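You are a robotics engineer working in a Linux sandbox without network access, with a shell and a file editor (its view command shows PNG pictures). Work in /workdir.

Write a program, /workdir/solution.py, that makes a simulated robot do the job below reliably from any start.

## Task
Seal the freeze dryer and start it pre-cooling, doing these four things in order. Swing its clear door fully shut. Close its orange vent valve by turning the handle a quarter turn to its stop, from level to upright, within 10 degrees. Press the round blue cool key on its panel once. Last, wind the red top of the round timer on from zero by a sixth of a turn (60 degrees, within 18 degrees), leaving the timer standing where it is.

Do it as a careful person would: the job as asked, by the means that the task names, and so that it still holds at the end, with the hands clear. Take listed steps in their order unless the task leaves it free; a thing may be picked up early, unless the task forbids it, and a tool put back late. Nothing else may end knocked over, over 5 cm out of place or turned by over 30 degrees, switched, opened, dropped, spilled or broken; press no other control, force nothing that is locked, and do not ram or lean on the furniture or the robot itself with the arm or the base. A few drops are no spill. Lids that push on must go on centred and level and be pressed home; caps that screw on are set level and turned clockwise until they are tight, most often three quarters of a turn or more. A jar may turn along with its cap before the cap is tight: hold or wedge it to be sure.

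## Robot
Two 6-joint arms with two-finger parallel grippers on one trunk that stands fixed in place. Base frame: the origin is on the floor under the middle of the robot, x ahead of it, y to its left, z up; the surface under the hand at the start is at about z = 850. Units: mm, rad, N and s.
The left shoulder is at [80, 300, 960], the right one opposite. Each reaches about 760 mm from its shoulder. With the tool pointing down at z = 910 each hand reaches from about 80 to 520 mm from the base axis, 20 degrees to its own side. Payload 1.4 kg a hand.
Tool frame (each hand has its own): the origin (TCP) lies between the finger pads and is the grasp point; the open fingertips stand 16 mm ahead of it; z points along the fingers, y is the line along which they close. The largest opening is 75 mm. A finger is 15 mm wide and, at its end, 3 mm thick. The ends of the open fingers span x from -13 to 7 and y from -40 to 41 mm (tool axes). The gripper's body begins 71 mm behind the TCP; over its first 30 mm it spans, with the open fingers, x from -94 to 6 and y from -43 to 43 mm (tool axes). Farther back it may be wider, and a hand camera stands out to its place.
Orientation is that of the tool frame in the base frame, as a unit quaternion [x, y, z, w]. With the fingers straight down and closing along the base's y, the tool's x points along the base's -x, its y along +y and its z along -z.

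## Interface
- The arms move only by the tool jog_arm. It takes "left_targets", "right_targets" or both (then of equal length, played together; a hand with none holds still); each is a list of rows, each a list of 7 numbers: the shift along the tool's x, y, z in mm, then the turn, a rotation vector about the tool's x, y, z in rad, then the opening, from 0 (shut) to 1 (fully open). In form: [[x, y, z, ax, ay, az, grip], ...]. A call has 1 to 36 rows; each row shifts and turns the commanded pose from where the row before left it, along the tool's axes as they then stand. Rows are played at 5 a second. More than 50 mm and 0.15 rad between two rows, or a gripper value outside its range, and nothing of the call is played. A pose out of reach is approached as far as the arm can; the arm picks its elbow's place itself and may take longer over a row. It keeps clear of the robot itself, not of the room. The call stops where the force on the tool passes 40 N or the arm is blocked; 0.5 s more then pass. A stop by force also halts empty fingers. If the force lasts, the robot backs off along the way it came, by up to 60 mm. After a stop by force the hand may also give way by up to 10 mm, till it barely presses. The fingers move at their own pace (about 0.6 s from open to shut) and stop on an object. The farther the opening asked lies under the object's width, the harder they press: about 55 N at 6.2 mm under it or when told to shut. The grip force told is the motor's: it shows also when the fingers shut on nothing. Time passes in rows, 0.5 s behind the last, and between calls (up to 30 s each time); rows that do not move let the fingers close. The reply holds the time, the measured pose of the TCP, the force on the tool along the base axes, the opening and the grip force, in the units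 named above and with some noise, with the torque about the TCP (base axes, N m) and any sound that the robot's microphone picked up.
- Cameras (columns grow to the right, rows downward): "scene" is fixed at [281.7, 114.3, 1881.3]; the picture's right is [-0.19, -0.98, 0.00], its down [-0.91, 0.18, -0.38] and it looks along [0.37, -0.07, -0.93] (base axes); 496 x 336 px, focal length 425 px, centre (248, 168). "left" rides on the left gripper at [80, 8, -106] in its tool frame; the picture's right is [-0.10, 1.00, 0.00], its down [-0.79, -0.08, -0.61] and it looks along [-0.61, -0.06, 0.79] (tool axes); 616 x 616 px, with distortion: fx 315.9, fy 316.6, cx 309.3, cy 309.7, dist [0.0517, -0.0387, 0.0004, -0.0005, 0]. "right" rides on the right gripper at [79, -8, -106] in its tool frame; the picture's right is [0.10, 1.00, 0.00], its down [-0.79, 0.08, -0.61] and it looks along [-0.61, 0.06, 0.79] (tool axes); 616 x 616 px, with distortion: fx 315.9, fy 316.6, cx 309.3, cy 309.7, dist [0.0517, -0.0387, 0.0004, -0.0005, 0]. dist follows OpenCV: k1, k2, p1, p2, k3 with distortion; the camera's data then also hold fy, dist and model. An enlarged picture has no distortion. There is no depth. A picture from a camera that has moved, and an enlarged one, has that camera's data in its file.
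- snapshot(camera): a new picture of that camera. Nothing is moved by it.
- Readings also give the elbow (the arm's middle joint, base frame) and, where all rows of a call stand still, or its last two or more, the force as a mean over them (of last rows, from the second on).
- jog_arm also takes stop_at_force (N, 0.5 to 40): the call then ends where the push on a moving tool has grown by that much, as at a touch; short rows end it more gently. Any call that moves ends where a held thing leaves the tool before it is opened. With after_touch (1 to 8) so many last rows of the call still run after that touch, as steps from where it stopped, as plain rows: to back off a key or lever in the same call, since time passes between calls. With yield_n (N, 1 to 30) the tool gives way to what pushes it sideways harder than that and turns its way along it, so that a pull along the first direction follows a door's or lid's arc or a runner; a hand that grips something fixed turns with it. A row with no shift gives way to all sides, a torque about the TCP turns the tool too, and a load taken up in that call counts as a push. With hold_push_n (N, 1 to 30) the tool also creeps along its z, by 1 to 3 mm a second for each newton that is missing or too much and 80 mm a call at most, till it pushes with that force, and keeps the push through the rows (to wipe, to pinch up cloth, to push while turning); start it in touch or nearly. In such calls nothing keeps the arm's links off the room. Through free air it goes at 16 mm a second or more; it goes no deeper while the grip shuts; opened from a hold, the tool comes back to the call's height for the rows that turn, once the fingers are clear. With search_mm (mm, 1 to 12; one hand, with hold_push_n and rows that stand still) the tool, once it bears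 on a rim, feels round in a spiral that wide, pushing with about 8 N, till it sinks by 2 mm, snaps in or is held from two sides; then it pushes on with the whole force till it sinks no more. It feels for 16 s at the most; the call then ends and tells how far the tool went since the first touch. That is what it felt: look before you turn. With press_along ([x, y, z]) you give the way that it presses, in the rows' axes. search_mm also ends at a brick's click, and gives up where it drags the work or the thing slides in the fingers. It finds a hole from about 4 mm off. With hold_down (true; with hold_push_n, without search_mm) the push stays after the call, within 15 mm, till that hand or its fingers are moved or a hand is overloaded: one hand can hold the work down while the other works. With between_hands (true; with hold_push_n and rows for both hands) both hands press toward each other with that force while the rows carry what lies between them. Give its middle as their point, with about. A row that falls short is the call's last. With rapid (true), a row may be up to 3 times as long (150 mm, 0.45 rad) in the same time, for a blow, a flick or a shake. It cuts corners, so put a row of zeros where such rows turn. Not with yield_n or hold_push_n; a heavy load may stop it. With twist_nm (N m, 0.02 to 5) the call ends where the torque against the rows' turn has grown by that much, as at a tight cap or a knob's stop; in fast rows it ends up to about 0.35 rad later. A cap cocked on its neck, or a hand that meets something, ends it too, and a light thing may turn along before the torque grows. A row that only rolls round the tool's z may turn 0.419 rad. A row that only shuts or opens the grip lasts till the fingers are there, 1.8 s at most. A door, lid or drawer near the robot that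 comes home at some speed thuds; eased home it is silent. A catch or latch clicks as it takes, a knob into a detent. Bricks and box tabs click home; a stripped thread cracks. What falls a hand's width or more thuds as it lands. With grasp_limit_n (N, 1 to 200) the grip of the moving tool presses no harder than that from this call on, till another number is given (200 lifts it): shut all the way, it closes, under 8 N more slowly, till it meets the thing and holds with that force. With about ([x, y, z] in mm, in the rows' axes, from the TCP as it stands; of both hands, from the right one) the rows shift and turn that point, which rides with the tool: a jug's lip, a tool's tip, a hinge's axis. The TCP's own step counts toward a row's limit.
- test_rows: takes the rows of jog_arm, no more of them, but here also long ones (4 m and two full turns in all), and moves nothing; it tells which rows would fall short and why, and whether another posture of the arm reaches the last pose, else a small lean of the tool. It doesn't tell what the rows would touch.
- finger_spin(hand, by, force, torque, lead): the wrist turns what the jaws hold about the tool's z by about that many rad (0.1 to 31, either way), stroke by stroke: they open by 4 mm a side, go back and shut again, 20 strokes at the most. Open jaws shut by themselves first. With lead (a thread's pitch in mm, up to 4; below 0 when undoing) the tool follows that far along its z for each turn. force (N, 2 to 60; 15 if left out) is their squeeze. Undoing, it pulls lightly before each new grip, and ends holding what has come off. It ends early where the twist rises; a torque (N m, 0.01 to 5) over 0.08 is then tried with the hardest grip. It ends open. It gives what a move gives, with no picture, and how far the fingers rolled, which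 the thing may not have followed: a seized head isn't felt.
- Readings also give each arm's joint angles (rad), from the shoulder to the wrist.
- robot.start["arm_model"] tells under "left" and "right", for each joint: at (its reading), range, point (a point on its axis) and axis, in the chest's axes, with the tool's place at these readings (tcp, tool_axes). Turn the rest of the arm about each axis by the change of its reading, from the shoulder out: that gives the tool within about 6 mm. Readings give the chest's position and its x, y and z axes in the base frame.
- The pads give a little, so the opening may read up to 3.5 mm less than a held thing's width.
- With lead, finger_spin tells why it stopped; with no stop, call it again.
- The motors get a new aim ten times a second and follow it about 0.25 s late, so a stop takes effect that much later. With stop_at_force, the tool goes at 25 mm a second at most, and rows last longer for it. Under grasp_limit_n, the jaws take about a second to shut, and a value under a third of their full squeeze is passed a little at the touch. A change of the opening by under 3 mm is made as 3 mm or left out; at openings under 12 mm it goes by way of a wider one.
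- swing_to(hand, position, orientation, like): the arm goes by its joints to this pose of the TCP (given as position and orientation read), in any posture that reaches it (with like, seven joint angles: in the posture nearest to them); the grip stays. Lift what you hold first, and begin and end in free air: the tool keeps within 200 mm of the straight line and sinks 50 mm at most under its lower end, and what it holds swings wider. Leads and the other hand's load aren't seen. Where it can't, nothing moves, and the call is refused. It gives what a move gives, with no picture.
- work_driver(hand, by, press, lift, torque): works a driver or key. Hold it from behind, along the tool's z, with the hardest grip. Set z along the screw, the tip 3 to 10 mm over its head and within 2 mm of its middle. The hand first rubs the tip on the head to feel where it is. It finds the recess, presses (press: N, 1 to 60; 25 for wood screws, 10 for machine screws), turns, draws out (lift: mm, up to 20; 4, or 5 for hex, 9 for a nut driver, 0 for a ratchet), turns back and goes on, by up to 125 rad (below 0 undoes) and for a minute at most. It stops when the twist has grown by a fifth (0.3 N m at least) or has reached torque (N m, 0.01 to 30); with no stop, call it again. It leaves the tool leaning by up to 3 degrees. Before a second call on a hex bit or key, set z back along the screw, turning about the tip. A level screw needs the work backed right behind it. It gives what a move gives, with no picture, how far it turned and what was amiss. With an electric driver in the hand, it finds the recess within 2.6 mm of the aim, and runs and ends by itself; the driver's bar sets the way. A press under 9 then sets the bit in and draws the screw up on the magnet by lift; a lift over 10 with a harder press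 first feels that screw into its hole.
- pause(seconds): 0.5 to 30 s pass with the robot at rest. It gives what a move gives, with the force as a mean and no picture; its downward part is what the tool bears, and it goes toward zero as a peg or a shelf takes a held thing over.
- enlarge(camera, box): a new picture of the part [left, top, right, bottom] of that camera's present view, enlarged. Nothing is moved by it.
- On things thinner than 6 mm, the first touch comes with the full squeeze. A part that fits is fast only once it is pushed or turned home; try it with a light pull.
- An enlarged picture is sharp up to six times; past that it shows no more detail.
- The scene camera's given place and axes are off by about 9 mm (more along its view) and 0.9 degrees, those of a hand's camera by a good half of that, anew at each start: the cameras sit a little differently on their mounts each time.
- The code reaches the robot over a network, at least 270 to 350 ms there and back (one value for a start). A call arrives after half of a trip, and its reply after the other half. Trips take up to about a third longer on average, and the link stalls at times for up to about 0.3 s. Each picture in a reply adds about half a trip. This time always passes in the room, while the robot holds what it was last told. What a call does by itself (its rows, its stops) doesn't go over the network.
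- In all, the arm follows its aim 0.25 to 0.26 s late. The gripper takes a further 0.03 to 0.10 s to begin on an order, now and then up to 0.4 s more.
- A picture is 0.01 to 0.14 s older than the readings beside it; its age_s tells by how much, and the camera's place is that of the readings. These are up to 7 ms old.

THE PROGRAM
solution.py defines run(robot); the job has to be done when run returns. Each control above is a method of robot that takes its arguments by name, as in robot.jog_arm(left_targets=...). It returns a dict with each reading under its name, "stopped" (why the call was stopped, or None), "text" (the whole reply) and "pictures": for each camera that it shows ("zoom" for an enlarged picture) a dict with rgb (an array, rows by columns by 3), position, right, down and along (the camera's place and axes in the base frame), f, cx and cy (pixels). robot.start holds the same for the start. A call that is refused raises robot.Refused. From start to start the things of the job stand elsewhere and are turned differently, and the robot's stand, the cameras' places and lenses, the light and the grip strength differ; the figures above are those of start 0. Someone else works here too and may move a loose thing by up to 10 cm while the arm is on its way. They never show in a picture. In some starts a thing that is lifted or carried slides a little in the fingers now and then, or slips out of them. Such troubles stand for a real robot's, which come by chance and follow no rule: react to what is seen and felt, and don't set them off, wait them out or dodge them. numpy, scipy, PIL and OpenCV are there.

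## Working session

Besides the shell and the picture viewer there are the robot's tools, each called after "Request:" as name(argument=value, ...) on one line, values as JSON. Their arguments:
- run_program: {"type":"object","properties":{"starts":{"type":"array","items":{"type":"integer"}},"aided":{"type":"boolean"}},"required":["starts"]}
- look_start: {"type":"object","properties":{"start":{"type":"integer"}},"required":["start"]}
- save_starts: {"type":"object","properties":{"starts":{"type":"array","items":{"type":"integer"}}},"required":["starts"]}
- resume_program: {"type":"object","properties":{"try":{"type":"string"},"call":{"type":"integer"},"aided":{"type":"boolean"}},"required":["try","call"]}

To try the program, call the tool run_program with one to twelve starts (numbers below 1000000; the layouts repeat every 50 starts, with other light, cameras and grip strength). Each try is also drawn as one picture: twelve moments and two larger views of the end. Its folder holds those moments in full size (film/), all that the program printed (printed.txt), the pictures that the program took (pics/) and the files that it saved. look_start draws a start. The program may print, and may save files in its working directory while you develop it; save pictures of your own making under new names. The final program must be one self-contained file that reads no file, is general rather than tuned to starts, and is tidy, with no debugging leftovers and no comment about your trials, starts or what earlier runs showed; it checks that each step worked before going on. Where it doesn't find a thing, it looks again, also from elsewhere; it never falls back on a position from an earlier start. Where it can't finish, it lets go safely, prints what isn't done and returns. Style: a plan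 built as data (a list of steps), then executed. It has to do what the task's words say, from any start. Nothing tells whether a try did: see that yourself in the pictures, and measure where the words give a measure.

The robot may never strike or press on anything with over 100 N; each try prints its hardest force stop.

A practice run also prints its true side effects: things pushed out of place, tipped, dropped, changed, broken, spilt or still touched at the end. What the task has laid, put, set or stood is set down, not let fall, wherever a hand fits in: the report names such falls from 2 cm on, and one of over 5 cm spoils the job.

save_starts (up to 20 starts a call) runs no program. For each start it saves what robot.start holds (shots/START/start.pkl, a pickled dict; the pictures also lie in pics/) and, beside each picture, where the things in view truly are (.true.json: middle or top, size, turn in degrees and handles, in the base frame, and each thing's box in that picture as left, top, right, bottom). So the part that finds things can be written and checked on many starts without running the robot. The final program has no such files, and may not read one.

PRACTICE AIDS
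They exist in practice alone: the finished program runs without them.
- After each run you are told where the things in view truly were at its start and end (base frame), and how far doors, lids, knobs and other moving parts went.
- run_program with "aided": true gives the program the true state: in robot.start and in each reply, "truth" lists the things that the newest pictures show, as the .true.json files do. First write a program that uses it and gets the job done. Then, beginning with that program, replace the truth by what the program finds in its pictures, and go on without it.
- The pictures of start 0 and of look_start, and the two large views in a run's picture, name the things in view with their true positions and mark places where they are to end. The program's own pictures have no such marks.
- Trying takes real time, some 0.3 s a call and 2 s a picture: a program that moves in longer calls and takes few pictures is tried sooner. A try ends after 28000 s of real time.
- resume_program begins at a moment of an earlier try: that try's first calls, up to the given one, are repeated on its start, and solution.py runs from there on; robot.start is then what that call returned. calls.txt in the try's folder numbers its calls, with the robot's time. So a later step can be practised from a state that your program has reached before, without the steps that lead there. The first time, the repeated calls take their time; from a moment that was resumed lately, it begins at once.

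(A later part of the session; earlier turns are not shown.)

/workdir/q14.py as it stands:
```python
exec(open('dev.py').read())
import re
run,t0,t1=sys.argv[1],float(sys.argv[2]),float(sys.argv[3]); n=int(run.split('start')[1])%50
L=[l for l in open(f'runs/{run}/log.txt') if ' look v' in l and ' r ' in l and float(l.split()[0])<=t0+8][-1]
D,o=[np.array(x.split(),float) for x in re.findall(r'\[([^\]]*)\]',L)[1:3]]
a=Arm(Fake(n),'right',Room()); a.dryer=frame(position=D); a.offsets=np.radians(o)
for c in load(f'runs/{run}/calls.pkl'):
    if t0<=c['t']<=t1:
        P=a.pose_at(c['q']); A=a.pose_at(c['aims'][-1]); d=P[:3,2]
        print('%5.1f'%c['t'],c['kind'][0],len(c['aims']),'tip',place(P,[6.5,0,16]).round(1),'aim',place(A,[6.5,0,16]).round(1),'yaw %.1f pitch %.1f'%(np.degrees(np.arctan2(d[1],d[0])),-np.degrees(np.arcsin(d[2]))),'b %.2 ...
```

Request:
run_program(starts=[20,21,22,23,24,25,26,27,28,29,0])

```text
start 20: the program ran to its end; ended at 233 s after 86 calls; force stops 0; side effects: none; picture: runs/037_start20/film.png
truly, at the start (base frame, mm): freeze dryer door middle [700.0, 179.0, 1030.0], turned to 40.0 degrees (shut 0.0, open 115.0); vent valve middle [775.0, -100.0, 928.0], turned to 90.0 degrees (shut 0.0, open 90.0); cool key middle [796.0, -32.0, 1062.0], slid to -0.0 (shut 0.0, open 2.0); dial middle [498.0, -24.0, 898.0], turned to 0.0 degrees (shut 0.0, open 355.0); kitchen timer middle [498.0, -24.0, 867.0], turned 14.0 degrees; left cupboard door middle [429.0, 264.0, 460.0], turned to 0.0 degrees (shut 0.0, open 108.0); right cupboard door middle [429.0, -164.0, 460.0], turned to 0.0 degrees (shut 0.0, open 108.0)
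truly, at the end (base frame, mm): freeze dryer door middle [786.0, 148.0, 1030.0], turned to 0.0 degrees (shut 0.0, open 115.0); vent valve middle [775.0, -100.0, 928.0], turned to -0.0 degrees (shut 0.0, open 90.0); cool key middle [796.0, -32.0, 1062.0], slid to -0.0 (shut 0.0, open 2.0); dial middle [497.0, -23.0, 898.0], turned to 61.9 degrees (shut 0.0, open 355.0); kitchen timer middle [497.0, -23.0, 867.0], turned 13.0 degrees
truly, parts that move: freeze dryer door turns from 0 (shut) to 115 (open) degrees: 40 at the start, 0 to 40 on the way, 0 at the end; vent valve turns from 0 (shut) to 90 (open) degrees: 90 at the start, -0 to 90 on the way, -0 at the end; cool key slides from 0 (shut) to 2 (open) mm: -0 at the start, -0 to 1.4 on the way, -0 at the end; dial turns from 0 (shut) to 355 (open) degrees: 0 at the start, 0 to 63.8 on the way, 61.9 at the end; left cupboard door turns from 0 (shut) to 108 (open) degrees: 0 at the start, 0 to 0 on the way, 0 at the end; right cupboard door turns from 0 (shut) to 108 (open) degrees: 0 at the start, 0 to 0 on the way, 0 at the end; vacuum key slides from 0 (shut) to 2 (open) mm: -0 at the start, -0 to -0 on the way, -0 at the end; freeze dryer power switch turns from 11 (shut) to -11 (open) degrees: -11 at the start, -11 to -11 on the way, -11 at the end
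All done; the timer is wound by 60 degrees.

start 21: the program ran to its end; ended at 444 s after 177 calls; force stops 0; side effects: none; picture: runs/037_start21/film.png
truly, at the start (base frame, mm): freeze dryer door middle [650.0, 229.0, 1030.0], turned to 40.0 degrees (shut 0.0, open 115.0); vent valve middle [724.0, -50.0, 928.0], turned to 90.0 degrees (shut 0.0, open 90.0); cool key middle [746.0, 18.0, 1062.0], slid to -0.0 (shut 0.0, open 2.0); dial middle [691.0, 6.0, 898.0], turned to 0.0 degrees (shut 0.0, open 355.0); kitchen timer middle [691.0, 6.0, 867.0], turned 153.0 degrees; freeze dryer power switch middle [743.0, 30.0, 920.0], turned to -11.0 degrees (shut 11.0, open -11.0)
truly, at the end (base frame, mm): freeze dryer door middle [736.0, 198.0, 1030.0], turned to 0.0 degrees (shut 0.0, open 115.0); vent valve middle [724.0, -50.0, 928.0], turned to -0.0 degrees (shut 0.0, open 90.0); cool key middle [746.0, 18.0, 1062.0], slid to -0.0 (shut 0.0, open 2.0); dial middle [696.0, 6.0, 898.0], turned to 3.1 degrees (shut 0.0, open 355.0)
truly, parts that move: freeze dryer door turns from 0 (shut) to 115 (open) degrees: 40 at the start, 0 to 40 on the way, 0 at the end; vent valve turns from 0 (shut) to 90 (open) degrees: 90 at the start, -0 to 90 on the way, -0 at the end; cool key slides from 0 (shut) to 2 (open) mm: -0 at the start, -0 to 1.5 on the way, -0 at the end; dial turns from 0 (shut) to 355 (open) degrees: 0 at the start, 0 to 13.1 on the way, 3.1 at the end; freeze dryer power switch turns from 11 (shut) to -11 (open) degrees: -11 at the start, -11 to -11 on the way, -11 at the end; vacuum key slides from 0 (shut) to 2 (open) mm: -0 at the start, -0 to -0 on the way, -0 at the end; spray bottle trigger turns from 0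 (shut) to 20 (open) degrees: -0 at the start, -0 to -0 on the way, -0 at the end
wind the timer: the timer was moved
wind the timer: the timer was moved
wind the timer: the timer was moved
wind the timer: the timer was moved
wind the timer: the timer was moved
wind the timer: the timer was moved
wind the timer: the timer was moved
Not done: wind the timer

start 22: the program ran to its end; ended at 238 s after 92 calls; force stops 0; side effects: none; picture: runs/037_start22/film.png
truly, at the start (base frame, mm): freeze dryer door middle [650.0, 129.0, 1030.0], turned to 40.0 degrees (shut 0.0, open 115.0); vent valve middle [724.0, -150.0, 928.0], turned to 90.0 degrees (shut 0.0, open 90.0); cool key middle [746.0, -82.0, 1062.0], slid to -0.0 (shut 0.0, open 2.0); dial middle [588.0, -227.0, 898.0], turned to 0.0 degrees (shut 0.0, open 355.0); kitchen timer middle [588.0, -227.0, 867.0], turned 77.0 degrees; freeze dryer power switch middle [743.0, -70.0, 920.0], turned to -11.0 degrees (shut 11.0, open -11.0); vacuum key middle [746.0, -144.0, 1062.0], slid to -0.0 (shut 0.0, open 2.0)
truly, at the end (base frame, mm): freeze dryer door middle [736.0, 98.0, 1030.0], turned to 0.0 degrees (shut 0.0, open 115.0); vent valve middle [724.0, -150.0, 928.0], turned to -0.0 degrees (shut 0.0, open 90.0); cool key middle [746.0, -82.0, 1062.0], slid to -0.0 (shut 0.0, open 2.0); dial middle [587.0, -225.0, 898.0], turned to 61.9 degrees (shut 0.0, open 355.0); kitchen timer middle [587.0, -225.0, 867.0], turned 76.0 degrees; vacuum key middle [746.0, -144.0, 1062.0], slid to -0.0 (shut 0.0, open 2.0)
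truly, parts that move: freeze dryer door turns from 0 (shut) to 115 (open) degrees: 40 at the start, 0 to 40 on the way, 0 at the end; vent valve turns from 0 (shut) to 90 (open) degrees: 90 at the start, -0 to 90 on the way, -0 at the end; cool key slides from 0 (shut) to 2 (open) mm: -0 at the start, -0 to 1.5 on the way, -0 at the end; dial turns from 0 (shut) to 355 (open) degrees: 0 at the start, 0 to 64.1 on the way, 61.9 at the end; freeze dryer power switch turns from 11 (shut) to -11 (open) degrees: -11 at the start, -11 to -11 on the way, -11 at the end; vacuum key slides from 0 (shut) to 2 (open) mm: -0 at the start, -0 to -0 on the way, -0 at the end; spray bottle trigger turns from 0 (shut) to 20 (open) degrees: -0 at the start, -0 to -0 on the way, -0 at the end
All done; the timer is wound by 60 degrees.

start 23: the program ran to its end; ended at 227 s after 85 calls; force stops 0; side effects: none; picture: runs/037_start23/film.png
truly, at the start (base frame, mm): freeze dryer door middle [650.0, 229.0, 1030.0], turned to 40.0 degrees (shut 0.0, open 115.0); vent valve middle [724.0, -50.0, 928.0], turned to 90.0 degrees (shut 0.0, open 90.0); cool key middle [746.0, 18.0, 1062.0], slid to -0.0 (shut 0.0, open 2.0); dial middle [381.0, 82.0, 898.0], turned to 0.0 degrees (shut 0.0, open 355.0); kitchen timer middle [381.0, 82.0, 867.0], turned 85.0 degrees; freeze dryer power switch middle [743.0, 30.0, 920.0], turned to -11.0 degrees (shut 11.0, open -11.0)
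truly, at the end (base frame, mm): freeze dryer door middle [736.0, 198.0, 1030.0], turned to 0.0 degrees (shut 0.0, open 115.0); vent valve middle [724.0, -50.0, 928.0], turned to -0.0 degrees (shut 0.0, open 90.0); cool key middle [746.0, 18.0, 1062.0], slid to -0.0 (shut 0.0, open 2.0); dial middle [381.0, 83.0, 898.0], turned to 62.5 degrees (shut 0.0, open 355.0); kitchen timer middle [381.0, 83.0, 867.0], turned 84.0 degrees; vacuum key middle [746.0, -44.0, 1062.0], slid to -0.0 (shut 0.0, open 2.0)
truly, parts that move: freeze dryer door turns from 0 (shut) to 115 (open) degrees: 40 at the start, 0 to 40 on the way, 0 at the end; vent valve turns from 0 (shut) to 90 (open) degrees: 90 at the start, -0 to 90 on the way, -0 at the end; cool key slides from 0 (shut) to 2 (open) mm: -0 at the start, -0 to 1.5 on the way, -0 at the end; dial turns from 0 (shut) to 355 (open) degrees: 0 at the start, 0 to 64.3 on the way, 62.5 at the end; freeze dryer power switch turns from 11 (shut) to -11 (open) degrees: -11 at the start, -11 to -11 on the way, -11 at the end; vacuum key slides from 0 (shut) to 2 (open) mm: -0 at the start, -0 to -0 on the way, -0 at the end; spray bottle trigger turns from 0 (shut) to 20 (open) degrees: -0 at the start, -0 to -0 on the way, -0 at the end
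All done; the timer is wound by 60 degrees.

start 24: the program ran to its end; ended at 234 s after 88 calls; force stops 0; side effects: none; picture: runs/037_start24/film.png
truly, at the start (base frame, mm): freeze dryer door middle [650.0, 129.0, 1030.0], turned to 40.0 degrees (shut 0.0, open 115.0); vent valve middle [724.0, -150.0, 928.0], turned to 90.0 degrees (shut 0.0, open 90.0); cool key middle [746.0, -82.0, 1062.0], slid to -0.0 (shut 0.0, open 2.0); dial middle [560.0, -73.0, 898.0], turned to 0.0 degrees (shut 0.0, open 355.0); kitchen timer middle [560.0, -73.0, 867.0], turned 51.0 degrees; freeze dryer power switch middle [743.0, -70.0, 920.0], turned to -11.0 degrees (shut 11.0, open -11.0); vacuum key middle [746.0, -144.0, 1062.0], slid to -0.0 (shut 0.0, open 2.0)
truly, at the end (base frame, mm): freeze dryer door middle [736.0, 98.0, 1030.0], turned to 0.0 degrees (shut 0.0, open 115.0); vent valve middle [724.0, -150.0, 928.0], turned to -0.0 degrees (shut 0.0, open 90.0); cool key middle [746.0, -82.0, 1062.0], slid to -0.0 (shut 0.0, open 2.0); dial middle [560.0, -70.0, 898.0], turned to 59.2 degrees (shut 0.0, open 355.0); kitchen timer middle [560.0, -70.0, 867.0], turned 47.0 degrees; vacuum key middle [746.0, -144.0, 1062.0], slid to -0.0 (shut 0.0, open 2.0)
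truly, parts that move: freeze dryer door turns from 0 (shut) to 115 (open) degrees: 40 at the start, 0 to 40 on the way, 0 at the end; vent valve turns from 0 (shut) to 90 (open) degrees: 90 at the start, -0 to 90 on the way, -0 at the end; cool key slides from 0 (shut) to 2 (open) mm: -0 at the start, -0 to 1.5 on the way, -0 at the end; dial turns from 0 (shut) to 355 (open) degrees: 0 at the start, 0 to 61.2 on the way, 59.2 at the end; freeze dryer power switch turns from 11 (shut) to -11 (open) degrees: -11 at the start, -11 to -11 on the way, -11 at the end; vacuum key slides from 0 (shut) to 2 (open) mm: -0 at the start, -0 to -0 on the way, -0 at the end
All done; the timer is wound by 61 degrees.

start 25: the program ran to its end; ended at 242 s after 90 calls; force stops 0; side effects: none; picture: runs/037_start25/film.png
truly, at the start (base frame, mm): freeze dryer door middle [650.0, 179.0, 1030.0], turned to 40.0 degrees (shut 0.0, open 115.0); vent valve middle [724.0, -100.0, 928.0], turned to 90.0 degrees (shut 0.0, open 90.0); cool key middle [746.0, -32.0, 1062.0], slid to -0.0 (shut 0.0, open 2.0); dial middle [406.0, -111.0, 898.0], turned to 0.0 degrees (shut 0.0, open 355.0); kitchen timer middle [406.0, -111.0, 867.0], turned 17.0 degrees; left cupboard door middle [379.0, 264.0, 460.0], turned to 0.0 degrees (shut 0.0, open 108.0); vacuum key middle [746.0, -94.0, 1062.0], slid to -0.0 (shut 0.0, open 2.0); freeze dryer power switch middle [743.0, -20.0, 920.0], turned to -11.0 degrees (shut 11.0, open -11.0)
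truly, at the end (base frame, mm): freeze dryer door middle [736.0, 148.0, 1030.0], turned to 0.0 degrees (shut 0.0, open 115.0); vent valve middle [724.0, -100.0, 928.0], turned to -0.0 degrees (shut 0.0, open 90.0); cool key middle [746.0, -32.0, 1062.0], slid to -0.0 (shut 0.0, open 2.0); dial middle [406.0, -111.0, 898.0], turned to 62.2 degrees (shut 0.0, open 355.0); kitchen timer middle [406.0, -111.0, 867.0], turned 17.0 degrees
truly, parts that move: freeze dryer door turns from 0 (shut) to 115 (open) degrees: 40 at the start, 0 to 40 on the way, 0 at the end; vent valve turns from 0 (shut) to 90 (open) degrees: 90 at the start, -0 to 90 on the way, -0 at the end; cool key slides from 0 (shut) to 2 (open) mm: -0 at the start, -0 to 1.5 on the way, -0 at the end; dial turns from 0 (shut) to 355 (open) degrees: 0 at the start, 0 to 64.1 on the way, 62.2 at the end; left cupboard door turns from 0 (shut) to 108 (open) degrees: 0 at the start, 0 to 0 on the way, 0 at the end; vacuum key slides from 0 (shut) to 2 (open) mm: -0 at the start, -0 to -0 on the way, -0 at the end; freeze dryer power switch turns from 11 (shut) to -11 (open) degrees: -11 at the start, -11 to -11 on the way, -11 at the end
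All done; the timer is wound by 60 degrees.

start 26: the program ran to its end; ended at 231 s after 86 calls; force stops 0; side effects: none; picture: runs/037_start26/film.png
truly, at the start (base frame, mm): freeze dryer door middle [650.0, 229.0, 1030.0], turned to 40.0 degrees (shut 0.0, open 115.0); vent valve middle [724.0, -50.0, 928.0], turned to 90.0 degrees (shut 0.0, open 90.0); dial middle [570.0, -339.0, 898.0], turned to 0.0 degrees (shut 0.0, open 355.0); kitchen timer middle [570.0, -339.0, 867.0], turned -138.0 degrees; freeze dryer power switch middle [743.0, 30.0, 920.0], turned to -11.0 degrees (shut 11.0, open -11.0)
truly, at the end (base frame, mm): freeze dryer door middle [736.0, 198.0, 1030.0], turned to 0.0 degrees (shut 0.0, open 115.0); vent valve middle [724.0, -50.0, 928.0], turned to -0.0 degrees (shut 0.0, open 90.0); cool key middle [746.0, 18.0, 1062.0], slid to -0.0 (shut 0.0, open 2.0); dial middle [570.0, -338.0, 898.0], turned to 62.2 degrees (shut 0.0, open 355.0); kitchen timer middle [570.0, -338.0, 867.0], turned -140.0 degrees
truly, parts that move: freeze dryer door turns from 0 (shut) to 115 (open) degrees: 40 at the start, 0 to 40 on the way, 0 at the end; vent valve turns from 0 (shut) to 90 (open) degrees: 90 at the start, -0 to 90 on the way, -0 at the end; dial turns from 0 (shut) to 355 (open) degrees: 0 at the start, 0 to 64.2 on the way, 62.2 at the end; freeze dryer power switch turns from 11 (shut) to -11 (open) degrees: -11 at the start, -11 to -11 on the way, -11 at the end; cool key slides from 0 (shut) to 2 (open) mm: -0 at the start, -0 to 1.5 on the way, -0 at the end; vacuum key slides from 0 (shut) to 2 (open) mm: -0 at the start, -0 to -0 on the way, -0 at the end
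All done; the timer is wound by 61 degrees.

start 27: the program ran to its end; ended at 237 s after 88 calls; force stops 0; side effects: none; picture: runs/037_start27/film.png
truly, at the start (base frame, mm): freeze dryer door middle [650.0, 179.0, 1030.0], turned to 40.0 degrees (shut 0.0, open 115.0); vent valve middle [724.0, -100.0, 928.0], turned to 90.0 degrees (shut 0.0, open 90.0); cool key middle [746.0, -32.0, 1062.0], slid to -0.0 (shut 0.0, open 2.0); dial middle [393.0, -116.0, 898.0], turned to 0.0 degrees (shut 0.0, open 355.0); kitchen timer middle [393.0, -116.0, 867.0], turned -168.0 degrees; left cupboard door middle [379.0, 264.0, 460.0], turned to 0.0 degrees (shut 0.0, open 108.0); vacuum key middle [746.0, -94.0, 1062.0], slid to -0.0 (shut 0.0, open 2.0); freeze dryer power switch middle [743.0, -20.0, 920.0], turned to -11.0 degrees (shut 11.0, open -11.0); right cupboard door middle [379.0, -164.0, 460.0], turned to 0.0 degrees (shut 0.0, open 108.0)
truly, at the end (base frame, mm): freeze dryer door middle [736.0, 148.0, 1030.0], turned to 0.0 degrees (shut 0.0, open 115.0); vent valve middle [724.0, -100.0, 928.0], turned to -0.0 degrees (shut 0.0, open 90.0); cool key middle [746.0, -32.0, 1062.0], slid to -0.0 (shut 0.0, open 2.0); dial middle [393.0, -116.0, 898.0], turned to 61.7 degrees (shut 0.0, open 355.0); kitchen timer middle [393.0, -116.0, 867.0], turned -169.0 degrees; vacuum key middle [746.0, -94.0, 1062.0], slid to -0.0 (shut 0.0, open 2.0)
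truly, parts that move: freeze dryer door turns from 0 (shut) to 115 (open) degrees: 40 at the start, 0 to 40 on the way, 0 at the end; vent valve turns from 0 (shut) to 90 (open) degrees: 90 at the start, -0 to 90 on the way, -0 at the end; cool key slides from 0 (shut) to 2 (open) mm: -0 at the start, -0 to 1.5 on the way, -0 at the end; dial turns from 0 (shut) to 355 (open) degrees: 0 at the start, 0 to 63.5 on the way, 61.7 at the end; left cupboard door turns from 0 (shut) to 108 (open) degrees: 0 at the start, 0 to 0 on the way, 0 at the end; vacuum key slides from 0 (shut) to 2 (open) mm: -0 at the start, -0 to -0 on the way, -0 at the end; freeze dryer power switch turns from 11 (shut) to -11 (open) degrees: -11 at the start, -11 to -11 on the way, -11 at the end; right cupboard door turns from 0 (shut) to 108 (open) degrees: 0 at the start, 0 to 0 on the way, 0 at the end
All done; the timer is wound by 60 degrees.

start 28: the program ran to its end; ended at 389 s after 139 calls; force stops 1, the hardest at 40 N; side effects: none; picture: runs/037_start28/film.png
truly, at the start (base frame, mm): freeze dryer door middle [700.0, 229.0, 1030.0], turned to 40.0 degrees (shut 0.0, open 115.0); vent valve middle [775.0, -50.0, 928.0], turned to 90.0 degrees (shut 0.0, open 90.0); cool key middle [796.0, 18.0, 1062.0], slid to -0.0 (shut 0.0, open 2.0); dial middle [486.0, 85.0, 898.0], turned to 0.0 degrees (shut 0.0, open 355.0); kitchen timer middle [486.0, 85.0, 867.0], turned -129.0 degrees; left cupboard door middle [429.0, 314.0, 460.0], turned to 0.0 degrees (shut 0.0, open 108.0)
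truly, at the end (base frame, mm): freeze dryer door middle [786.0, 198.0, 1030.0], turned to 0.0 degrees (shut 0.0, open 115.0); vent valve middle [775.0, -50.0, 928.0], turned to -0.0 degrees (shut 0.0, open 90.0); cool key middle [796.0, 18.0, 1062.0], slid to -0.0 (shut 0.0, open 2.0); dial middle [486.0, 85.0, 898.0], turned to 61.6 degrees (shut 0.0, open 355.0); kitchen timer middle [486.0, 85.0, 867.0], turned -130.0 degrees
truly, parts that move: freeze dryer door turns from 0 (shut) to 115 (open) degrees: 40 at the start, 0 to 40 on the way, 0 at the end; vent valve turns from 0 (shut) to 90 (open) degrees: 90 at the start, -0 to 90 on the way, -0 at the end; cool key slides from 0 (shut) to 2 (open) mm: -0 at the start, -0 to 1.5 on the way, -0 at the end; dial turns from 0 (shut) to 355 (open) degrees: 0 at the start, 0 to 63.4 on the way, 61.6 at the end; left cupboard door turns from 0 (shut) to 108 (open) degrees: 0 at the start, 0 to 0 on the way, 0 at the end; vacuum key slides from 0 (shut) to 2 (open) mm: -0 at the start, -0 to -0 on the way, -0 at the end; freeze dryer power switch turns from 11 (shut) to -11 (open) degrees: -11 at the start, -11 to -11 on the way, -11 at the end; spray bottle trigger turns from 0 (shut) to 20 (open) degrees: -0 at the start, -0 to -0 on the way, -0 at the end
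press the cool key: the left arm was stopped: stopped in row 2 (left hand): the force on the tool passed its limit at 40 N (the readings are from after the stop); the commanded pose is now the measured one
All done; the timer is wound by 63 degrees.

start 29: the program ran to its end; ended at 234 s after 86 calls; force stops 0; side effects: none; picture: runs/037_start29/film.png
truly, at the start (base frame, mm): freeze dryer door middle [650.0, 229.0, 1030.0], turned to 40.0 degrees (shut 0.0, open 115.0); vent valve middle [724.0, -50.0, 928.0], turned to 90.0 degrees (shut 0.0, open 90.0); cool key middle [746.0, 18.0, 1062.0], slid to -0.0 (shut 0.0, open 2.0); dial middle [358.0, -15.0, 898.0], turned to 0.0 degrees (shut 0.0, open 355.0); kitchen timer middle [358.0, -15.0, 867.0], turned -2.0 degrees; freeze dryer power switch middle [743.0, 30.0, 920.0], turned to -11.0 degrees (shut 11.0, open -11.0)
truly, at the end (base frame, mm): freeze dryer door middle [736.0, 198.0, 1030.0], turned to 0.0 degrees (shut 0.0, open 115.0); vent valve middle [724.0, -50.0, 928.0], turned to -0.0 degrees (shut 0.0, open 90.0); cool key middle [746.0, 18.0, 1062.0], slid to -0.0 (shut 0.0, open 2.0); dial middle [355.0, -14.0, 898.0], turned to 62.3 degrees (shut 0.0, open 355.0); kitchen timer middle [355.0, -14.0, 867.0], turned -3.0 degrees
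truly, parts that move: freeze dryer door turns from 0 (shut) to 115 (open) degrees: 40 at the start, 0 to 40 on the way, 0 at the end; vent valve turns from 0 (shut) to 90 (open) degrees: 90 at the start, -0 to 90 on the way, -0 at the end; cool key slides from 0 (shut) to 2 (open) mm: -0 at the start, -0 to 1.5 on the way, -0 at the end; dial turns from 0 (shut) to 355 (open) degrees: 0 at the start, 0 to 64.3 on the way, 62.3 at the end; freeze dryer power switch turns from 11 (shut) to -11 (open) degrees: -11 at the start, -11 to -11 on the way, -11 at the end; vacuum key slides from 0 (shut) to 2 (open) mm: -0 at the start, -0 to -0 on the way, -0 at the end
All done; the timer is wound by 61 degrees.

start 0: the program ran to its end; ended at 455 s after 168 calls; force stops 0; side effects: none; picture: runs/037_start0/film.png
truly, at the start (base frame, mm): freeze dryer door middle [700.0, 179.0, 1030.0], turned to 40.0 degrees (shut 0.0, open 115.0); vent valve middle [775.0, -100.0, 928.0], turned to 90.0 degrees (shut 0.0, open 90.0); cool key middle [796.0, -32.0, 1062.0], slid to -0.0 (shut 0.0, open 2.0); dial middle [657.0, 19.0, 898.0], turned to 0.0 degrees (shut 0.0, open 355.0); kitchen timer middle [657.0, 19.0, 867.0], turned -146.0 degrees; left cupboard door middle [429.0, 264.0, 460.0], turned to 0.0 degrees (shut 0.0, open 108.0)
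truly, at the end (base frame, mm): freeze dryer door middle [786.0, 148.0, 1030.0], turned to 0.0 degrees (shut 0.0, open 115.0); vent valve middle [775.0, -100.0, 928.0], turned to 40.4 degrees (shut 0.0, open 90.0); cool key middle [796.0, -32.0, 1062.0], slid to -0.0 (shut 0.0, open 2.0); dial middle [657.0, 19.0, 898.0], turned to 1.0 degrees (shut 0.0, open 355.0); kitchen timer middle [657.0, 19.0, 867.0], turned -146.0 degrees
truly, parts that move: freeze dryer door turns from 0 (shut) to 115 (open) degrees: 40 at the start, 0 to 40 on the way, 0 at the end; vent valve turns from 0 (shut) to 90 (open) degrees: 90 at the start, 40.4 to 90 on the way, 40.4 at the end; cool key slides from 0 (shut) to 2 (open) mm: -0 at the start, -0 to -0 on the way, -0 at the end; dial turns from 0 (shut) to 355 (open) degrees: 0 at the start, 0 to 1.4 on the way, 1 at the end; left cupboard door turns from 0 (shut) to 108 (open) degrees: 0 at the start, 0 to 0 on the way, 0 at the end; vacuum key slides from 0 (shut) to 2 (open) mm: -0 at the start, -0 to -0 on the way, -0 at the end; freeze dryer power switch turns from 11 (shut) to -11 (open) degrees: -11 at the start, -11 to -11 on the way, -11 at the end; spray bottle trigger turns from 0 (shut) to 20 (open) degrees: -0 at the start, -0 to -0 on the way, -0 at the end
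close the vent valve: the fingers missed the valve
close the vent valve: the fingers missed the valve
close the vent valve: the fingers missed the valve
close the vent valve: the fingers did not get round the valve
close the vent valve: the fingers missed the valve
Not done: close the vent valve, press the cool key, wind the timer
```

```bash
cd /workdir; for d in runs/037_start2*; do echo $d $(grep -E "poke|display_width" $d/log.txt | cut -c1-30); done; echo; sed -n '/shut the door/,$p' runs/037_start21/log.txt | cut -c1-180 | head -90
```

```text
runs/037_start20 172 poke r [-53.4 -2.7 2. 184 display_width 0.81
runs/037_start21 173 poke l [-62.1 0.2 -1. 198 display_width 0.87
runs/037_start22 164 poke r [-74.9 -1.1 1. 176 display_width None 180 display_width 0.85
runs/037_start23 150 poke r [-67.8 -2.8 1. 162 display_width 0.88
runs/037_start24 167 poke r [-72.9 -2.1 1. 178 display_width 0.91
runs/037_start25 175 poke r [-47.8 -0. -5. 187 display_width 0.90
runs/037_start26 164 poke r [-52.7 -0.2 4. 177 display_width 0.83
runs/037_start27 173 poke r [-76.2 -2.7 -1. 185 display_width 0.89
runs/037_start28 213 !! poke Unfinished('the 251 display_width None 256 display_width 0.48 298 poke l [-50.6 4.4 4. 324 display_width None 329 display_width 0.86
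runs/037_start29 166 poke r [-54.4 -8.6 -0. 179 display_width 0.90

   69 == shut the door True ()
   76 travel r [-169.8 -111.   -21.6] F [-4.4 -3.  -1.6] gap 75.0 bend 1.47  err [ 0.2 -1.  -1.6  0.6  0.8  0.2]
   76 look v04 r 201 0.87 moved [ 1.2  0.  -0.5  0.8 -0.1  0.8] D [ 761.    33.  1062.2] [ 0.  -0.2 -0.3 -2.9 -2.6  0.1]
   76 valve_angle 1.0 
   76 spot_timer [726.   23.3 793.8] 
   76 spot_timer [723.9  23.6 800.4] 
   82 travel r [-153.2  -37.9  -64.8] F [-6.3 -3.1 -1.5] gap 75.0 bend 1.19  err [-0.7 -0.2  0.2  0.3  0.5 -0. ]
   82 spot_timer [ -58.    -9.8 -209.1] 
   82 valve_stroke (13.7 (4 18 0 0) 96.0) 4.4s
   93 travel r [ -87.2  -71.4 -118.9] F [-3.5 -0.8  1.9] gap 61.0 bend 1.24  err [-1.1  0.3 -0.1 -0.5  0.7 -0.6]
   93 look v06 r NONE
   93 spot_timer [728.1  22.9 788.6] 
   99 settle r [ -64.4  -70.8 -126.3] F [-7.9 -2.8  0.3] gap 61.0 bend 1.08  err [-0.2 -0.6 -0.4  1.   0.6 -0.3]
  103 settle r [ -43.9  -67.8 -132.2] F [-7.9 -3.3 -0.2] gap 61.0 bend 0.88  err [-0.5  0.9  0.6  1.4  0.2 -0.9]
  105 grip r [ -43.1  -70.  -133.1] F [-2.4 -1.6  2. ] gap 44.5 bend 0.88 
  117 follow r [ -38.4  -65.6 -129.8] F [-2.8 -0.8  2.9] gap 48.2 bend 1.17 
  122 back_off r [ -80.2  -67.  -116.9] F [ 5.3  2.1 -2.6] gap 61.3 bend 1.46 
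  129 travel r [-171.1 -108.6  -21. ] F [ 1.4  0.3 -1.8] gap 75.0 bend 1.48  err [-1.1  1.4 -1.   1.  -0.1  0.5]
  129 look v07 r 197 0.84 moved [ 0.4  0.3 -0.6  0.2  0.  -0.1] D [ 760.8   33.4 1062.1] [ 0.  -0.1 -0.3 -3.  -2.6  0.1]
  129 valve_angle 90.0 
  129 == close the vent valve True ()
  129 key_touch (left 0 [-25.1   3.2   2.1]) 
  139 travel r [-389.2 -337.8   22.1] F [2.  0.9 2.2] gap 75.0 bend 2.27  err [-1.3  0.1  2.1 -1.8 -2.7 -0.4]
  152 travel l [-100.2    4.1    3.8] F [-3.8  2.5 -0.3] gap 0.0 bend 1.52  err [-0.1  0.9  1.8 -0.7 -0.3  0.4]
  152 look v08 l 160 0.86 moved [-8.9 -1.6 -1.8 -0.3  0.5  1.5] D [ 758.2   11.9 1057.8] [ 0.   0.4  0.3 -2.6 -0.3  1.7]
  159 settle l [-62.5   2.5   0.8] F [-6.7  2.3  0.4] gap 0.0 bend 1.25  err [-2.4 -0.7 -1.3  0.5  0.3  0.2]
  159 look v09 l 132 0.80 moved [-1.7 -4.5 -0.3 -0.3 -0.2  0.7] D [ 759.6   16.9 1058.1] [-0.   0.4  0.2 -2.5  0.2  1.8]
  165 settle l [-40.4   3.5  -0.1] F [-8.2  3.7  0.3] gap 0.0 bend 1.09  err [-0.3  0.2 -2.2  1.   1.3  0.4]
  165 look v10 l 97 0.70 moved [-0.3 -0.8 -0.2  0.1 -0.3  0.1] D [ 759.6   17.3 1058.3] [ 0.   0.4  0.2 -2.5  0.3  1.7]
  169 settle l [-37.    2.7   1.3] F [-14.4   6.2  -0.9] gap 0.0 bend 1.06  err [ 0.1 -0.5 -0.8 -0.9  0.6 -0.8]
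  173 poke l [-62.1   0.2  -1.7] F [ 9.5 -5.  -0.7] gap 0.0 bend 1.24  [-25.1   3.2   2.1]
  178 back_off l [-122.6    8.6  -14.9] F [ 4.8 -2.9 -0.4] gap 0.0 bend 1.64 
  191 travel l [-380.6  299.1   21.1] F [ 3.3 -1.2  1.9] gap 75.0 bend 2.28  err [-0.2 -1.2  1.1  0.9 -1.6 -0.5]
  198 travel r [-171.5 -109.7  -22.8] F [-4.  -2.4 -2.1] gap 75.0 bend 1.48  err [-1.5  0.3 -2.8  0.1  1.3 -0.5]
  198 look v11 r 208 0.89 moved [-0.1  0.4 -0.4  0.2 -0.1 -0.1] D [ 761.    33.2 1062.1] [ 0.  -0.1 -0.3 -3.  -2.6  0.1]
  198 display_width 0.87 
  198 == press the cool key True ()
  198 spot_timer [725.1  23.6 797.1] 
  198 winding_stroke (2.6 left 24 -3.5 21.7) 
  209 travel r [-388.9 -338.1   23.1] F [ 2.1 -0.   2.5] gap 75.0 bend 2.27  err [-0.9 -0.   3.1 -1.4 -2.1  0.4]
  220 travel l [-133.2   -5.9 -126. ] F [-5.   4.1  0.2] gap 75.0 bend 1.31  err [ 0.1 -0.7 -0.8 -0.1  0.4  0.1]
  220 spot_timer None 
  220 spot_timer None 
  234 back_off l [-135.8   -9.8 -129.2] F [ 5.4 -3.2 -1.2] gap 75.0 bend 1.31 
  234 spot_timer [727.4  23.  791.6] 
  238 travel l [-147.7   27.3  -40.7] F [ 1.2 -1.3 -0.9] gap 75.0 bend 0.79  err [-0.9  1.6  1.9 -0.  -0.5  0.5]
  238 spot_timer [ -54.1  -14.4 -210.4] 
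  238 winding_stroke (4.9 left 24 -6.4 16.2) 
  245 travel l [-128.    -6.6 -125.6] F [0.6 0.8 2.1] gap 75.0 bend 1.30  err [ 1.1 -0.6  0.8  0.2 -0.3 -0.1]
  245 spot_timer None 
  245 spot_timer None 
  258 back_off l [-136.2   -7.  -127.5] F [ 6.4 -3.4 -0.4] gap 75.0 bend 1.34 
  258 spot_timer [733.1  21.6 774.6] 
  263 travel l [-148.1   26.2  -48.5] F [-5.1  1.6 -1.9] gap 75.0 bend 0.80  err [-0.8  0.5 -6.2  0.8  2.4  0.2]
  263 spot_timer [ -54.4  -14.1 -210.7] 
  263 winding_stroke (5.0 left 24 -6.4 16.2) 
  270 travel l [-130.4   -6.9 -119.4] F [ 2.  -0.4  0.8] gap 75.0 bend 1.32  err [-1.  -1.2  7.3 -1.1 -2.5 -0.5]
  270 spot_timer None 
  270 spot_timer None 
  283 back_off l [-134.6   -5.4 -123.2] F [ 5.4 -3.   0. ] gap 75.0 bend 1.34 
  283 spot_timer [732.8  21.9 774.8] 
  287 travel l [-147.2   27.5  -49.5] F [-4.1  1.3 -2.2] gap 75.0 bend 0.80  err [ 0.1  0.4 -6.5  1.1  2.   0. ]
  287 spot_timer [ -54.7  -14.1 -210.4] 
  287 winding_stroke (5.2 left 24 -6.4 16.2) 
  294 travel l [-129.9   -6.5 -116.9] F [ 1.9 -1.3  0.6] gap 75.0 bend 1.32  err [-0.2 -0.8  9.6 -1.1 -2.6 -0.5]
  294 spot_timer None 
  294 spot_timer None 
  307 back_off l [-138.1   -7.  -121.7] F [ 5.1 -3.5  0.3] gap 75.0 bend 1.35 
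  307 spot_timer [730.5  22.2 782.5] 
  312 travel l [-148.9   26.7  -49.9] F [-3.   1.  -2.3] gap 75.0 bend 0.80  err [-0.4  0.5 -7.   1.8  2.8  0.3]
  312 spot_timer [ -54.6  -14.  -210.2] 
  312 winding_stroke (5.1 left 24 -6.4 16.2) 
  318 travel l [-130.2   -5.2 -117.7] F [-0.6  1.7  1. ] gap 75.0 bend 1.32  err [-0.6  0.4  8.5 -1.3 -2.2 -0.2]
  318 spot_timer None 
  318 spot_timer None 
  336 settle l [ -63.3  -11.2 -154.2] F [-5.2  2.7 -0.5] gap 75.0 bend 0.81  err [ 0.2  0.4  1.4 -0.1  0.1 -0.6]
  338 grip l [ -63.4  -11.1 -154.6] F [-3.3  1.6  1.9] gap 60.8 bend 0.81 
  338 index_mark None 
  340 bear l [ -63.2  -11.5 -157. ] F [ 1.9 -1.9  7.6] gap 60.8 bend 0.83 
  343 bear l [ -58.6  -10.3 -157.1] F [ 4.5 -2.5  6.7] gap 60.8 bend 0.93 
  346 bear l [ -58.1  -10.3 -154. ] F [12.7 -5.5 -0.1] gap 60.8 bend 0.93 
  352 back_off l [ -96.7    5.2 -146.8] F [ 6.8 -3.4 -0.3] gap 75.0 bend 1.25 
  352 spot_timer None 
  357 back_off l [-126.6   17.8 -133.3] F [ 6.  -2.7 -2.1] gap 75.0 bend 1.47 
  357 spot_timer [734.5  22.3 784.2] 
  362 travel l [-147.1   28.1  -47.9] F [-2.   0.5 -0.9] gap 75.0 bend 0.80  err [ 0.1 -0.7 -4.5  0.6  2.1  0.6]
  362 spot_timer [ -48.2  -14.9 -211. ] 
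  362 winding_stroke (1.4 left 24 -4.5 19.7) 
  369 travel l [-123.6   -9.3 -129.7] F [ 0.1 -0.5  1.7] gap 75.0 bend 1.25  err [-0.2 -0.3 -2.7  0.5  0.4 -0.7]
  369 spot_timer None 
```

```bash
cd /workdir; sed -n '/shut the door/,$p' runs/037_start28/log.txt | cut -c1-200 | head -75
```

```text
   69 == shut the door True ()
   76 travel r [-169.6 -110.6  -18.9] F [-4.7 -2.8 -2.4] gap 75.0 bend 1.17  err [ 0.4 -0.6  1.1  0.2 -0.7  1.4]
   76 look v04 r 189 0.86 moved [ 0.6  1.1 -2.4 -0.  -1.4  0.4] D [ 813.1   30.6 1060.4] [-0.   0.3 -0.2 -3.4 -1.4  1.2]
   76 valve_angle 1.0 
   76 spot_timer [474.4  94.8 830.1] 
   76 spot_timer [474.5  94.6 829.5] 
   83 travel r [-393.3   14.9  -33.7] F [ 2.3  2.6 -1. ] gap 75.0 bend 1.25  err [-2.  -1.9 -3.3 -2.   0.7  0.8]
   83 spot_timer [-313.8   73.2 -209.7] 
   83 valve_stroke (17.6 (16 8 -90 13) 48.5) 3.4s
   95 travel r [ -85.2  -73.1 -122.8] F [-5.9 -1.8  1.5] gap 29.2 bend 1.14  err [ 0.4 -0.9  3.3  1.1 -0.5 -0.1]
   95 look v06 r 85 0.71 moved [ 2.   3.6  0.5 -0.1  1.6  1.4] D [ 814.5   25.6 1064.2] [-0.   0.3 -1.4 -2.  -0.9  1.3]
   95 spot_timer [474.1  94.3 834.1] 
  102 settle r [ -64.5  -66.9 -130.2] F [-8.2 -2.5  1.9] gap 29.2 bend 0.95  err [-0.8 -1.  -0.9  0.2 -0.  -0.8]
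  107 settle r [ -43.3  -59.4 -132.9] F [-7.2 -4.   1.1] gap 29.2 bend 0.61  err [-0.5  0.5 -0.5  0.5  0.  -1.3]
  109 grip r [ -42.2  -59.4 -131.2] F [-4.  -1.6  0.5] gap 15.3 bend 0.60 
  115 follow r [ -41.1  -63.3 -121.5] F [ 1.4  0.9 -1.6] gap 16.5 bend 0.52 
  122 back_off r [ -83.7  -77.3 -122.1] F [ 6.6  2.4 -1.7] gap 29.5 bend 1.13 
  128 travel r [-171.  -111.8  -27.5] F [ 2.1  1.2 -0.9] gap 75.0 bend 1.19  err [-1.  -1.8 -7.5 -1.8  2.8  0. ]
  128 look v07 r 196 0.90 moved [ 0.3  0.7 -2.4  0.1 -1.2  1. ] D [ 814.5   25.5 1063.3] [ 0.   0.3 -1.  -2.5 -1.   1.3]
  128 valve_angle 49.0 
  128 spot_timer [474.2  94.5 833. ] 
  128 spot_timer [474.2  94.6 831. ] 
  128 valve_stroke (22.7 (10 10 0 0) 96.0) 3.3s
  140 travel r [ -87.9  -77.  -125.7] F [-0.6  0.1  0.9] gap 61.0 bend 1.20  err [ 0.3 -0.8 -0.3  0.6  0.8 -0.8]
  140 look v08 r 134 0.80 moved [-1.8 -1.1  2.4 -0.8  1.6  1.3] D [ 814.9   24.7 1060.3] [ 0.   0.4 -0.7 -2.6 -0.9  1.3]
  140 spot_timer [474.5  95.  827.3] 
  146 settle r [ -66.1  -71.6 -129.8] F [-7.5 -2.2 -0.2] gap 61.0 bend 1.00  err [-0.2  0.7 -0.4  0.6 -0.3 -1.2]
  151 settle r [ -44.8  -69.2 -131.1] F [-6.4 -1.4  0.5] gap 61.0 bend 0.73  err [-0.2 -0.7  2.2 -0.1  0.4 -0.9]
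  153 grip r [ -44.5  -69.2 -132.8] F [-7.6 -1.9 -0.2] gap 44.2 bend 0.73 
  159 follow r [ -42.   -66.3 -132. ] F [-6.  -2.3  2.6] gap 46.4 bend 0.81 
  165 back_off r [ -85.1  -77.  -128.1] F [ 4.6  1.2 -2.9] gap 61.3 bend 1.26 
  172 travel r [-170.7 -108.   -15. ] F [-0.1 -1.3 -1.2] gap 75.0 bend 1.18  err [-0.7  2.   5.   1.1 -1.2  0.5]
  172 look v09 r 192 0.88 moved [ 0.8 -0.7 -3.4  0.6 -1.4 -0.5] D [ 814.2   25.9 1062.4] [-0.   0.3 -0.8 -2.5 -1.   1.3]
  172 valve_angle 90.0 
  172 == close the vent valve True ()
  172 key_touch (left 0 [-25.4   2.3   0.2]) 
  183 travel r [-438.3 -338.5   25. ] F [2.6 0.3 1.9] gap 75.0 bend 2.27  err [-1.1  0.3  5.  -0.7 -2.2 -0.2]
  195 travel l [-100.6    3.2    2.8] F [-4.7  4.2  1.1] gap 0.0 bend 1.38  err [-0.3  0.8  2.5 -1.5 -0.9  1.3]
  195 look v10 l 141 0.75 moved [-17.3 -20.1   2.3  -8.4   1.3  -0.9] D [ 785.7   17.9 1062.4] [0.  0.4 0.3 4.1 1.6 5.1]
  203 settle l [-61.8   2.1   1.4] F [-8.5  3.4 -0.6] gap 0.0 bend 1.05  err [-1.4 -0.3  1.2 -0.2 -1.1 -0.7]
  203 look v11 l 121 0.71 moved [-1.9 -4.1  0.8 -0.3  0.7 -0.1] D [ 786.9   23.  1061.6] [-0.   0.4  0.3  4.1  2.1  5.1]
  209 settle l [-39.7   3.2   1.4] F [-9.8  3.7 -0.1] gap 0.0 bend 0.85  err [ 0.7  0.9  1.1  0.9 -0.4  0.2]
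  209 look v12 l 103 0.68 moved [-1.5 -0.3  0.3  0.6  0.7 -0. ] D [ 787.6   23.3 1061.5] [0.  0.4 0.2 4.3 2.2 5.1]
  213 settle l [-37.9   2.4   0.9] F [-9.1  4.  -1. ] gap 0.0 bend 0.82  err [-0.6  0.   0.7  0.9 -0.2 -0.2]
  213 !! play Unfinished('the left arm was stopped: stopped in row 2 (left hand): the force on the tool passed its limit at 40 N (the readings are from after the stop); the commanded pose is now the m
  213 !! poke Unfinished('the left arm was stopped: stopped in row 2 (left hand): the force on the tool passed its limit at 40 N (the readings are from after the stop); the commanded pose is now the m
  226 back_off l [-102.    10.5   -9.2] F [-1.9  1.5 -0.4] gap 0.0 bend 1.39 
  239 travel l [-406.6  302.9   24.2] F [ 2.  -1.3  2.2] gap 75.0 bend 2.26  err [-1.   0.9  4.2  0.3 -2.9 -1.5]
  251 travel r [-168.8 -109.2  -21.1] F [-4.6 -2.5 -1.2] gap 75.0 bend 1.17  err [ 1.2  0.8 -1.1  1.3  0.4 -0.2]
  251 look v13 r 192 0.90 moved [ 0.9 -1.7 -2.4  0.4 -1.3  0.2] D [ 814.1   26.1 1063. ] [-0.   0.2 -0.8 -2.5 -1.   1.3]
  251 display_width None 
  256 travel r [-200.6 -107.9   23.2] F [4.3 2.  0.2] gap 75.0 bend 1.35  err [-0.6  2.1 -1.8  0.8 -0.3  0.1]
  256 look v14 r 217 0.88 moved [-1.   1.9 -3.9  0.9 -1.8  0.5] D [ 814.2   25.8 1063.5] [-0.   0.2 -0.8 -2.5 -1.1  1.3]
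  256 display_width 0.48 
  256 key_touch (left 0 [-25.4   4.2   0.3]) 
  265 travel r [-436.8 -337.4   24. ] F [1.7 1.1 1. ] gap 75.0 bend 2.26  err [ 0.5  0.9  4.  -0.7 -2.1  0.8]
  278 travel l [-100.1    4.3   -1.4] F [-4.   2.1  0.6] gap 0.0 bend 1.39  err [ 0.3  0.1 -1.7  1.1  1.1 -0.3]
  278 look v15 l 133 0.71 moved [ 0.9  1.5 -0.1  0.2  0.   1.5] D [ 786.8   21.7 1062.7] [-0.   0.3  0.1  4.4  2.2  5. ]
  285 settle l [-62.2   0.9   0.2] F [-7.   2.9 -0.1] gap 0.0 bend 1.11  err [-1.8 -3.3 -0.2  0.1  0.3 -0.4]
  285 look v16 l 117 0.68 moved [-0.9 -1.6  0.8  0.2  0.5 -0.8] D [ 787.3   23.5 1062. ] [-0.   0.4  0.2  4.3  2.3  5. ]
  291 settle l [-40.8   5.   -0.9] F [-8.2  2.9 -0.2] gap 0.0 bend 0.93  err [-0.4  0.8 -1.2  0.2  0.8  0.5]
  291 look v17 l 103 0.66 moved [-1.5 -0.8  0.7  0.7  0.8  0.9] D [ 787.6   23.7 1061.6] [0.  0.4 0.1 4.4 2.3 5. ]
  294 settle l [-37.6   4.1  -0.7] F [-8.4  4.   0.1] gap 0.0 bend 0.89  err [-0.2 -0.1 -1.   0.1  1.   0.5]
  298 poke l [-50.6   4.4   4.3] F [ 9.3 -3.4 -0.4] gap 0.0 bend 1.02  [-24.4   4.2   0.3]
  304 back_off l [-109.7   16.   -16.7] F [ 5.7 -2.8 -0.6] gap 0.0 bend 1.50 
  317 travel l [-407.1  300.3   24. ] F [ 3.4 -0.6  2.2] gap 75.0 bend 2.26  err [-1.3 -1.   4.   1.2 -3.4 -0.3]
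  324 travel r [-169.6 -107.5  -22.6] F [-4.8 -1.9 -1.6] gap 75.0 bend 1.16  err [ 0.4  2.5 -2.6 -0.2  1.3  0.3]
  324 look v18 r 201 0.93 moved [ 1.2 -2.  -1.6  0.3 -1.1  0. ] D [ 813.9   26.3 1063.6] [ 0.   0.2 -0.8 -2.5 -1.   1.3]
  324 display_width None 
  329 travel r [-198.4 -110.    22.4] F [4.7 1.9 2.1] gap 75.0 bend 1.33  err [ 1.6  0.  -2.6  0.4  0.4 -0.1]
  329 look v19 r 224 0.90 moved [-1.   2.1 -3.2  0.7 -1.4  0.1] D [ 814.   26. 1064.] [ 0.   0.2 -0.8 -2.5 -1.1  1.3]
  329 display_width 0.86 
  329 == press the cool key True ()
  329 spot_timer [474.2  94.9 830.2] 
  329 winding_stroke (43.3 left 70 5.7 65.0) 1.3s
```

```bash
cd /workdir; cat q11.py; python3 q11.py 037_start28/v09 037_start28/v14 037_start28/v19; sed -i "s/a=Arm(Fake(n),'right',Room())/a=Arm(Fake(n),side,Room())/; s/and ' r ' in l/and ' '+side[0]+' ' in l/; s/^run,t0,t1=/side=(sys.argv+['right'])[4]; run,t0,t1=/" q14.py; ls shots; cat runs/037_start28/calls.txt | sed -n '72,90p' | cut -c1-250
```

```text
exec(open('dev.py').read())
ims=[]
for f in sys.argv[1:]:
    v,T=loadview('runs/'+f+'.pkl')
    a,u=np.meshgrid(np.linspace(45,-110,465),np.linspace(110,-30,420))
    px=v.picture.project(np.stack([np.full_like(u,-4.3),a,u],-1),v.camera).astype(np.float32)
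    im=cv2.remap(v.picture.rgb,px[...,0],px[...,1],cv2.INTER_CUBIC); cv2.putText(im,f,(5,20),0,0.6,(0,255,0),2); ims.append(im)
tile(ims,4)
0
1
10
11
12
13
14
15
16
17
18
19
2
3
4
5
6
7
8
9
72 209.3 s jog_arm
73 211.0 s pause
74 211.3 s snapshot
75 213.2 s jog_arm
76 215.3 s jog_arm
77 216.5 s jog_arm
78 217.7 s jog_arm
79 219.3 s jog_arm
80 225.3 s jog_arm
81 226.3 s swing_to
82 227.7 s jog_arm
83 233.6 s jog_arm
84 239.3 s jog_arm
85 240.3 s swing_to
86 245.5 s jog_arm
87 250.7 s jog_arm
88 252.5 s pause
89 252.7 s snapshot
90 255.6 s jog_arm
```

Request:
save_starts(starts=[20,21,22,23,24,25,26,27,28,29])

```text
shots/20: start.pkl, pics/000_scene.true.json, pics/000_right.true.json, pics/000_left.true.json
shots/21: start.pkl, pics/000_scene.true.json, pics/000_right.true.json, pics/000_left.true.json
shots/22: start.pkl, pics/000_scene.true.json, pics/000_right.true.json, pics/000_left.true.json
shots/23: start.pkl, pics/000_scene.true.json, pics/000_right.true.json, pics/000_left.true.json
shots/24: start.pkl, pics/000_scene.true.json, pics/000_right.true.json, pics/000_left.true.json
shots/25: start.pkl, pics/000_scene.true.json, pics/000_right.true.json, pics/000_left.true.json
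shots/26: start.pkl, pics/000_scene.true.json, pics/000_right.true.json, pics/000_left.true.json
shots/27: start.pkl, pics/000_scene.true.json, pics/000_right.true.json, pics/000_left.true.json
shots/28: start.pkl, pics/000_scene.true.json, pics/000_right.true.json, pics/000_left.true.json
shots/29: start.pkl, pics/000_scene.true.json, pics/000_right.true.json, pics/000_left.true.json
```

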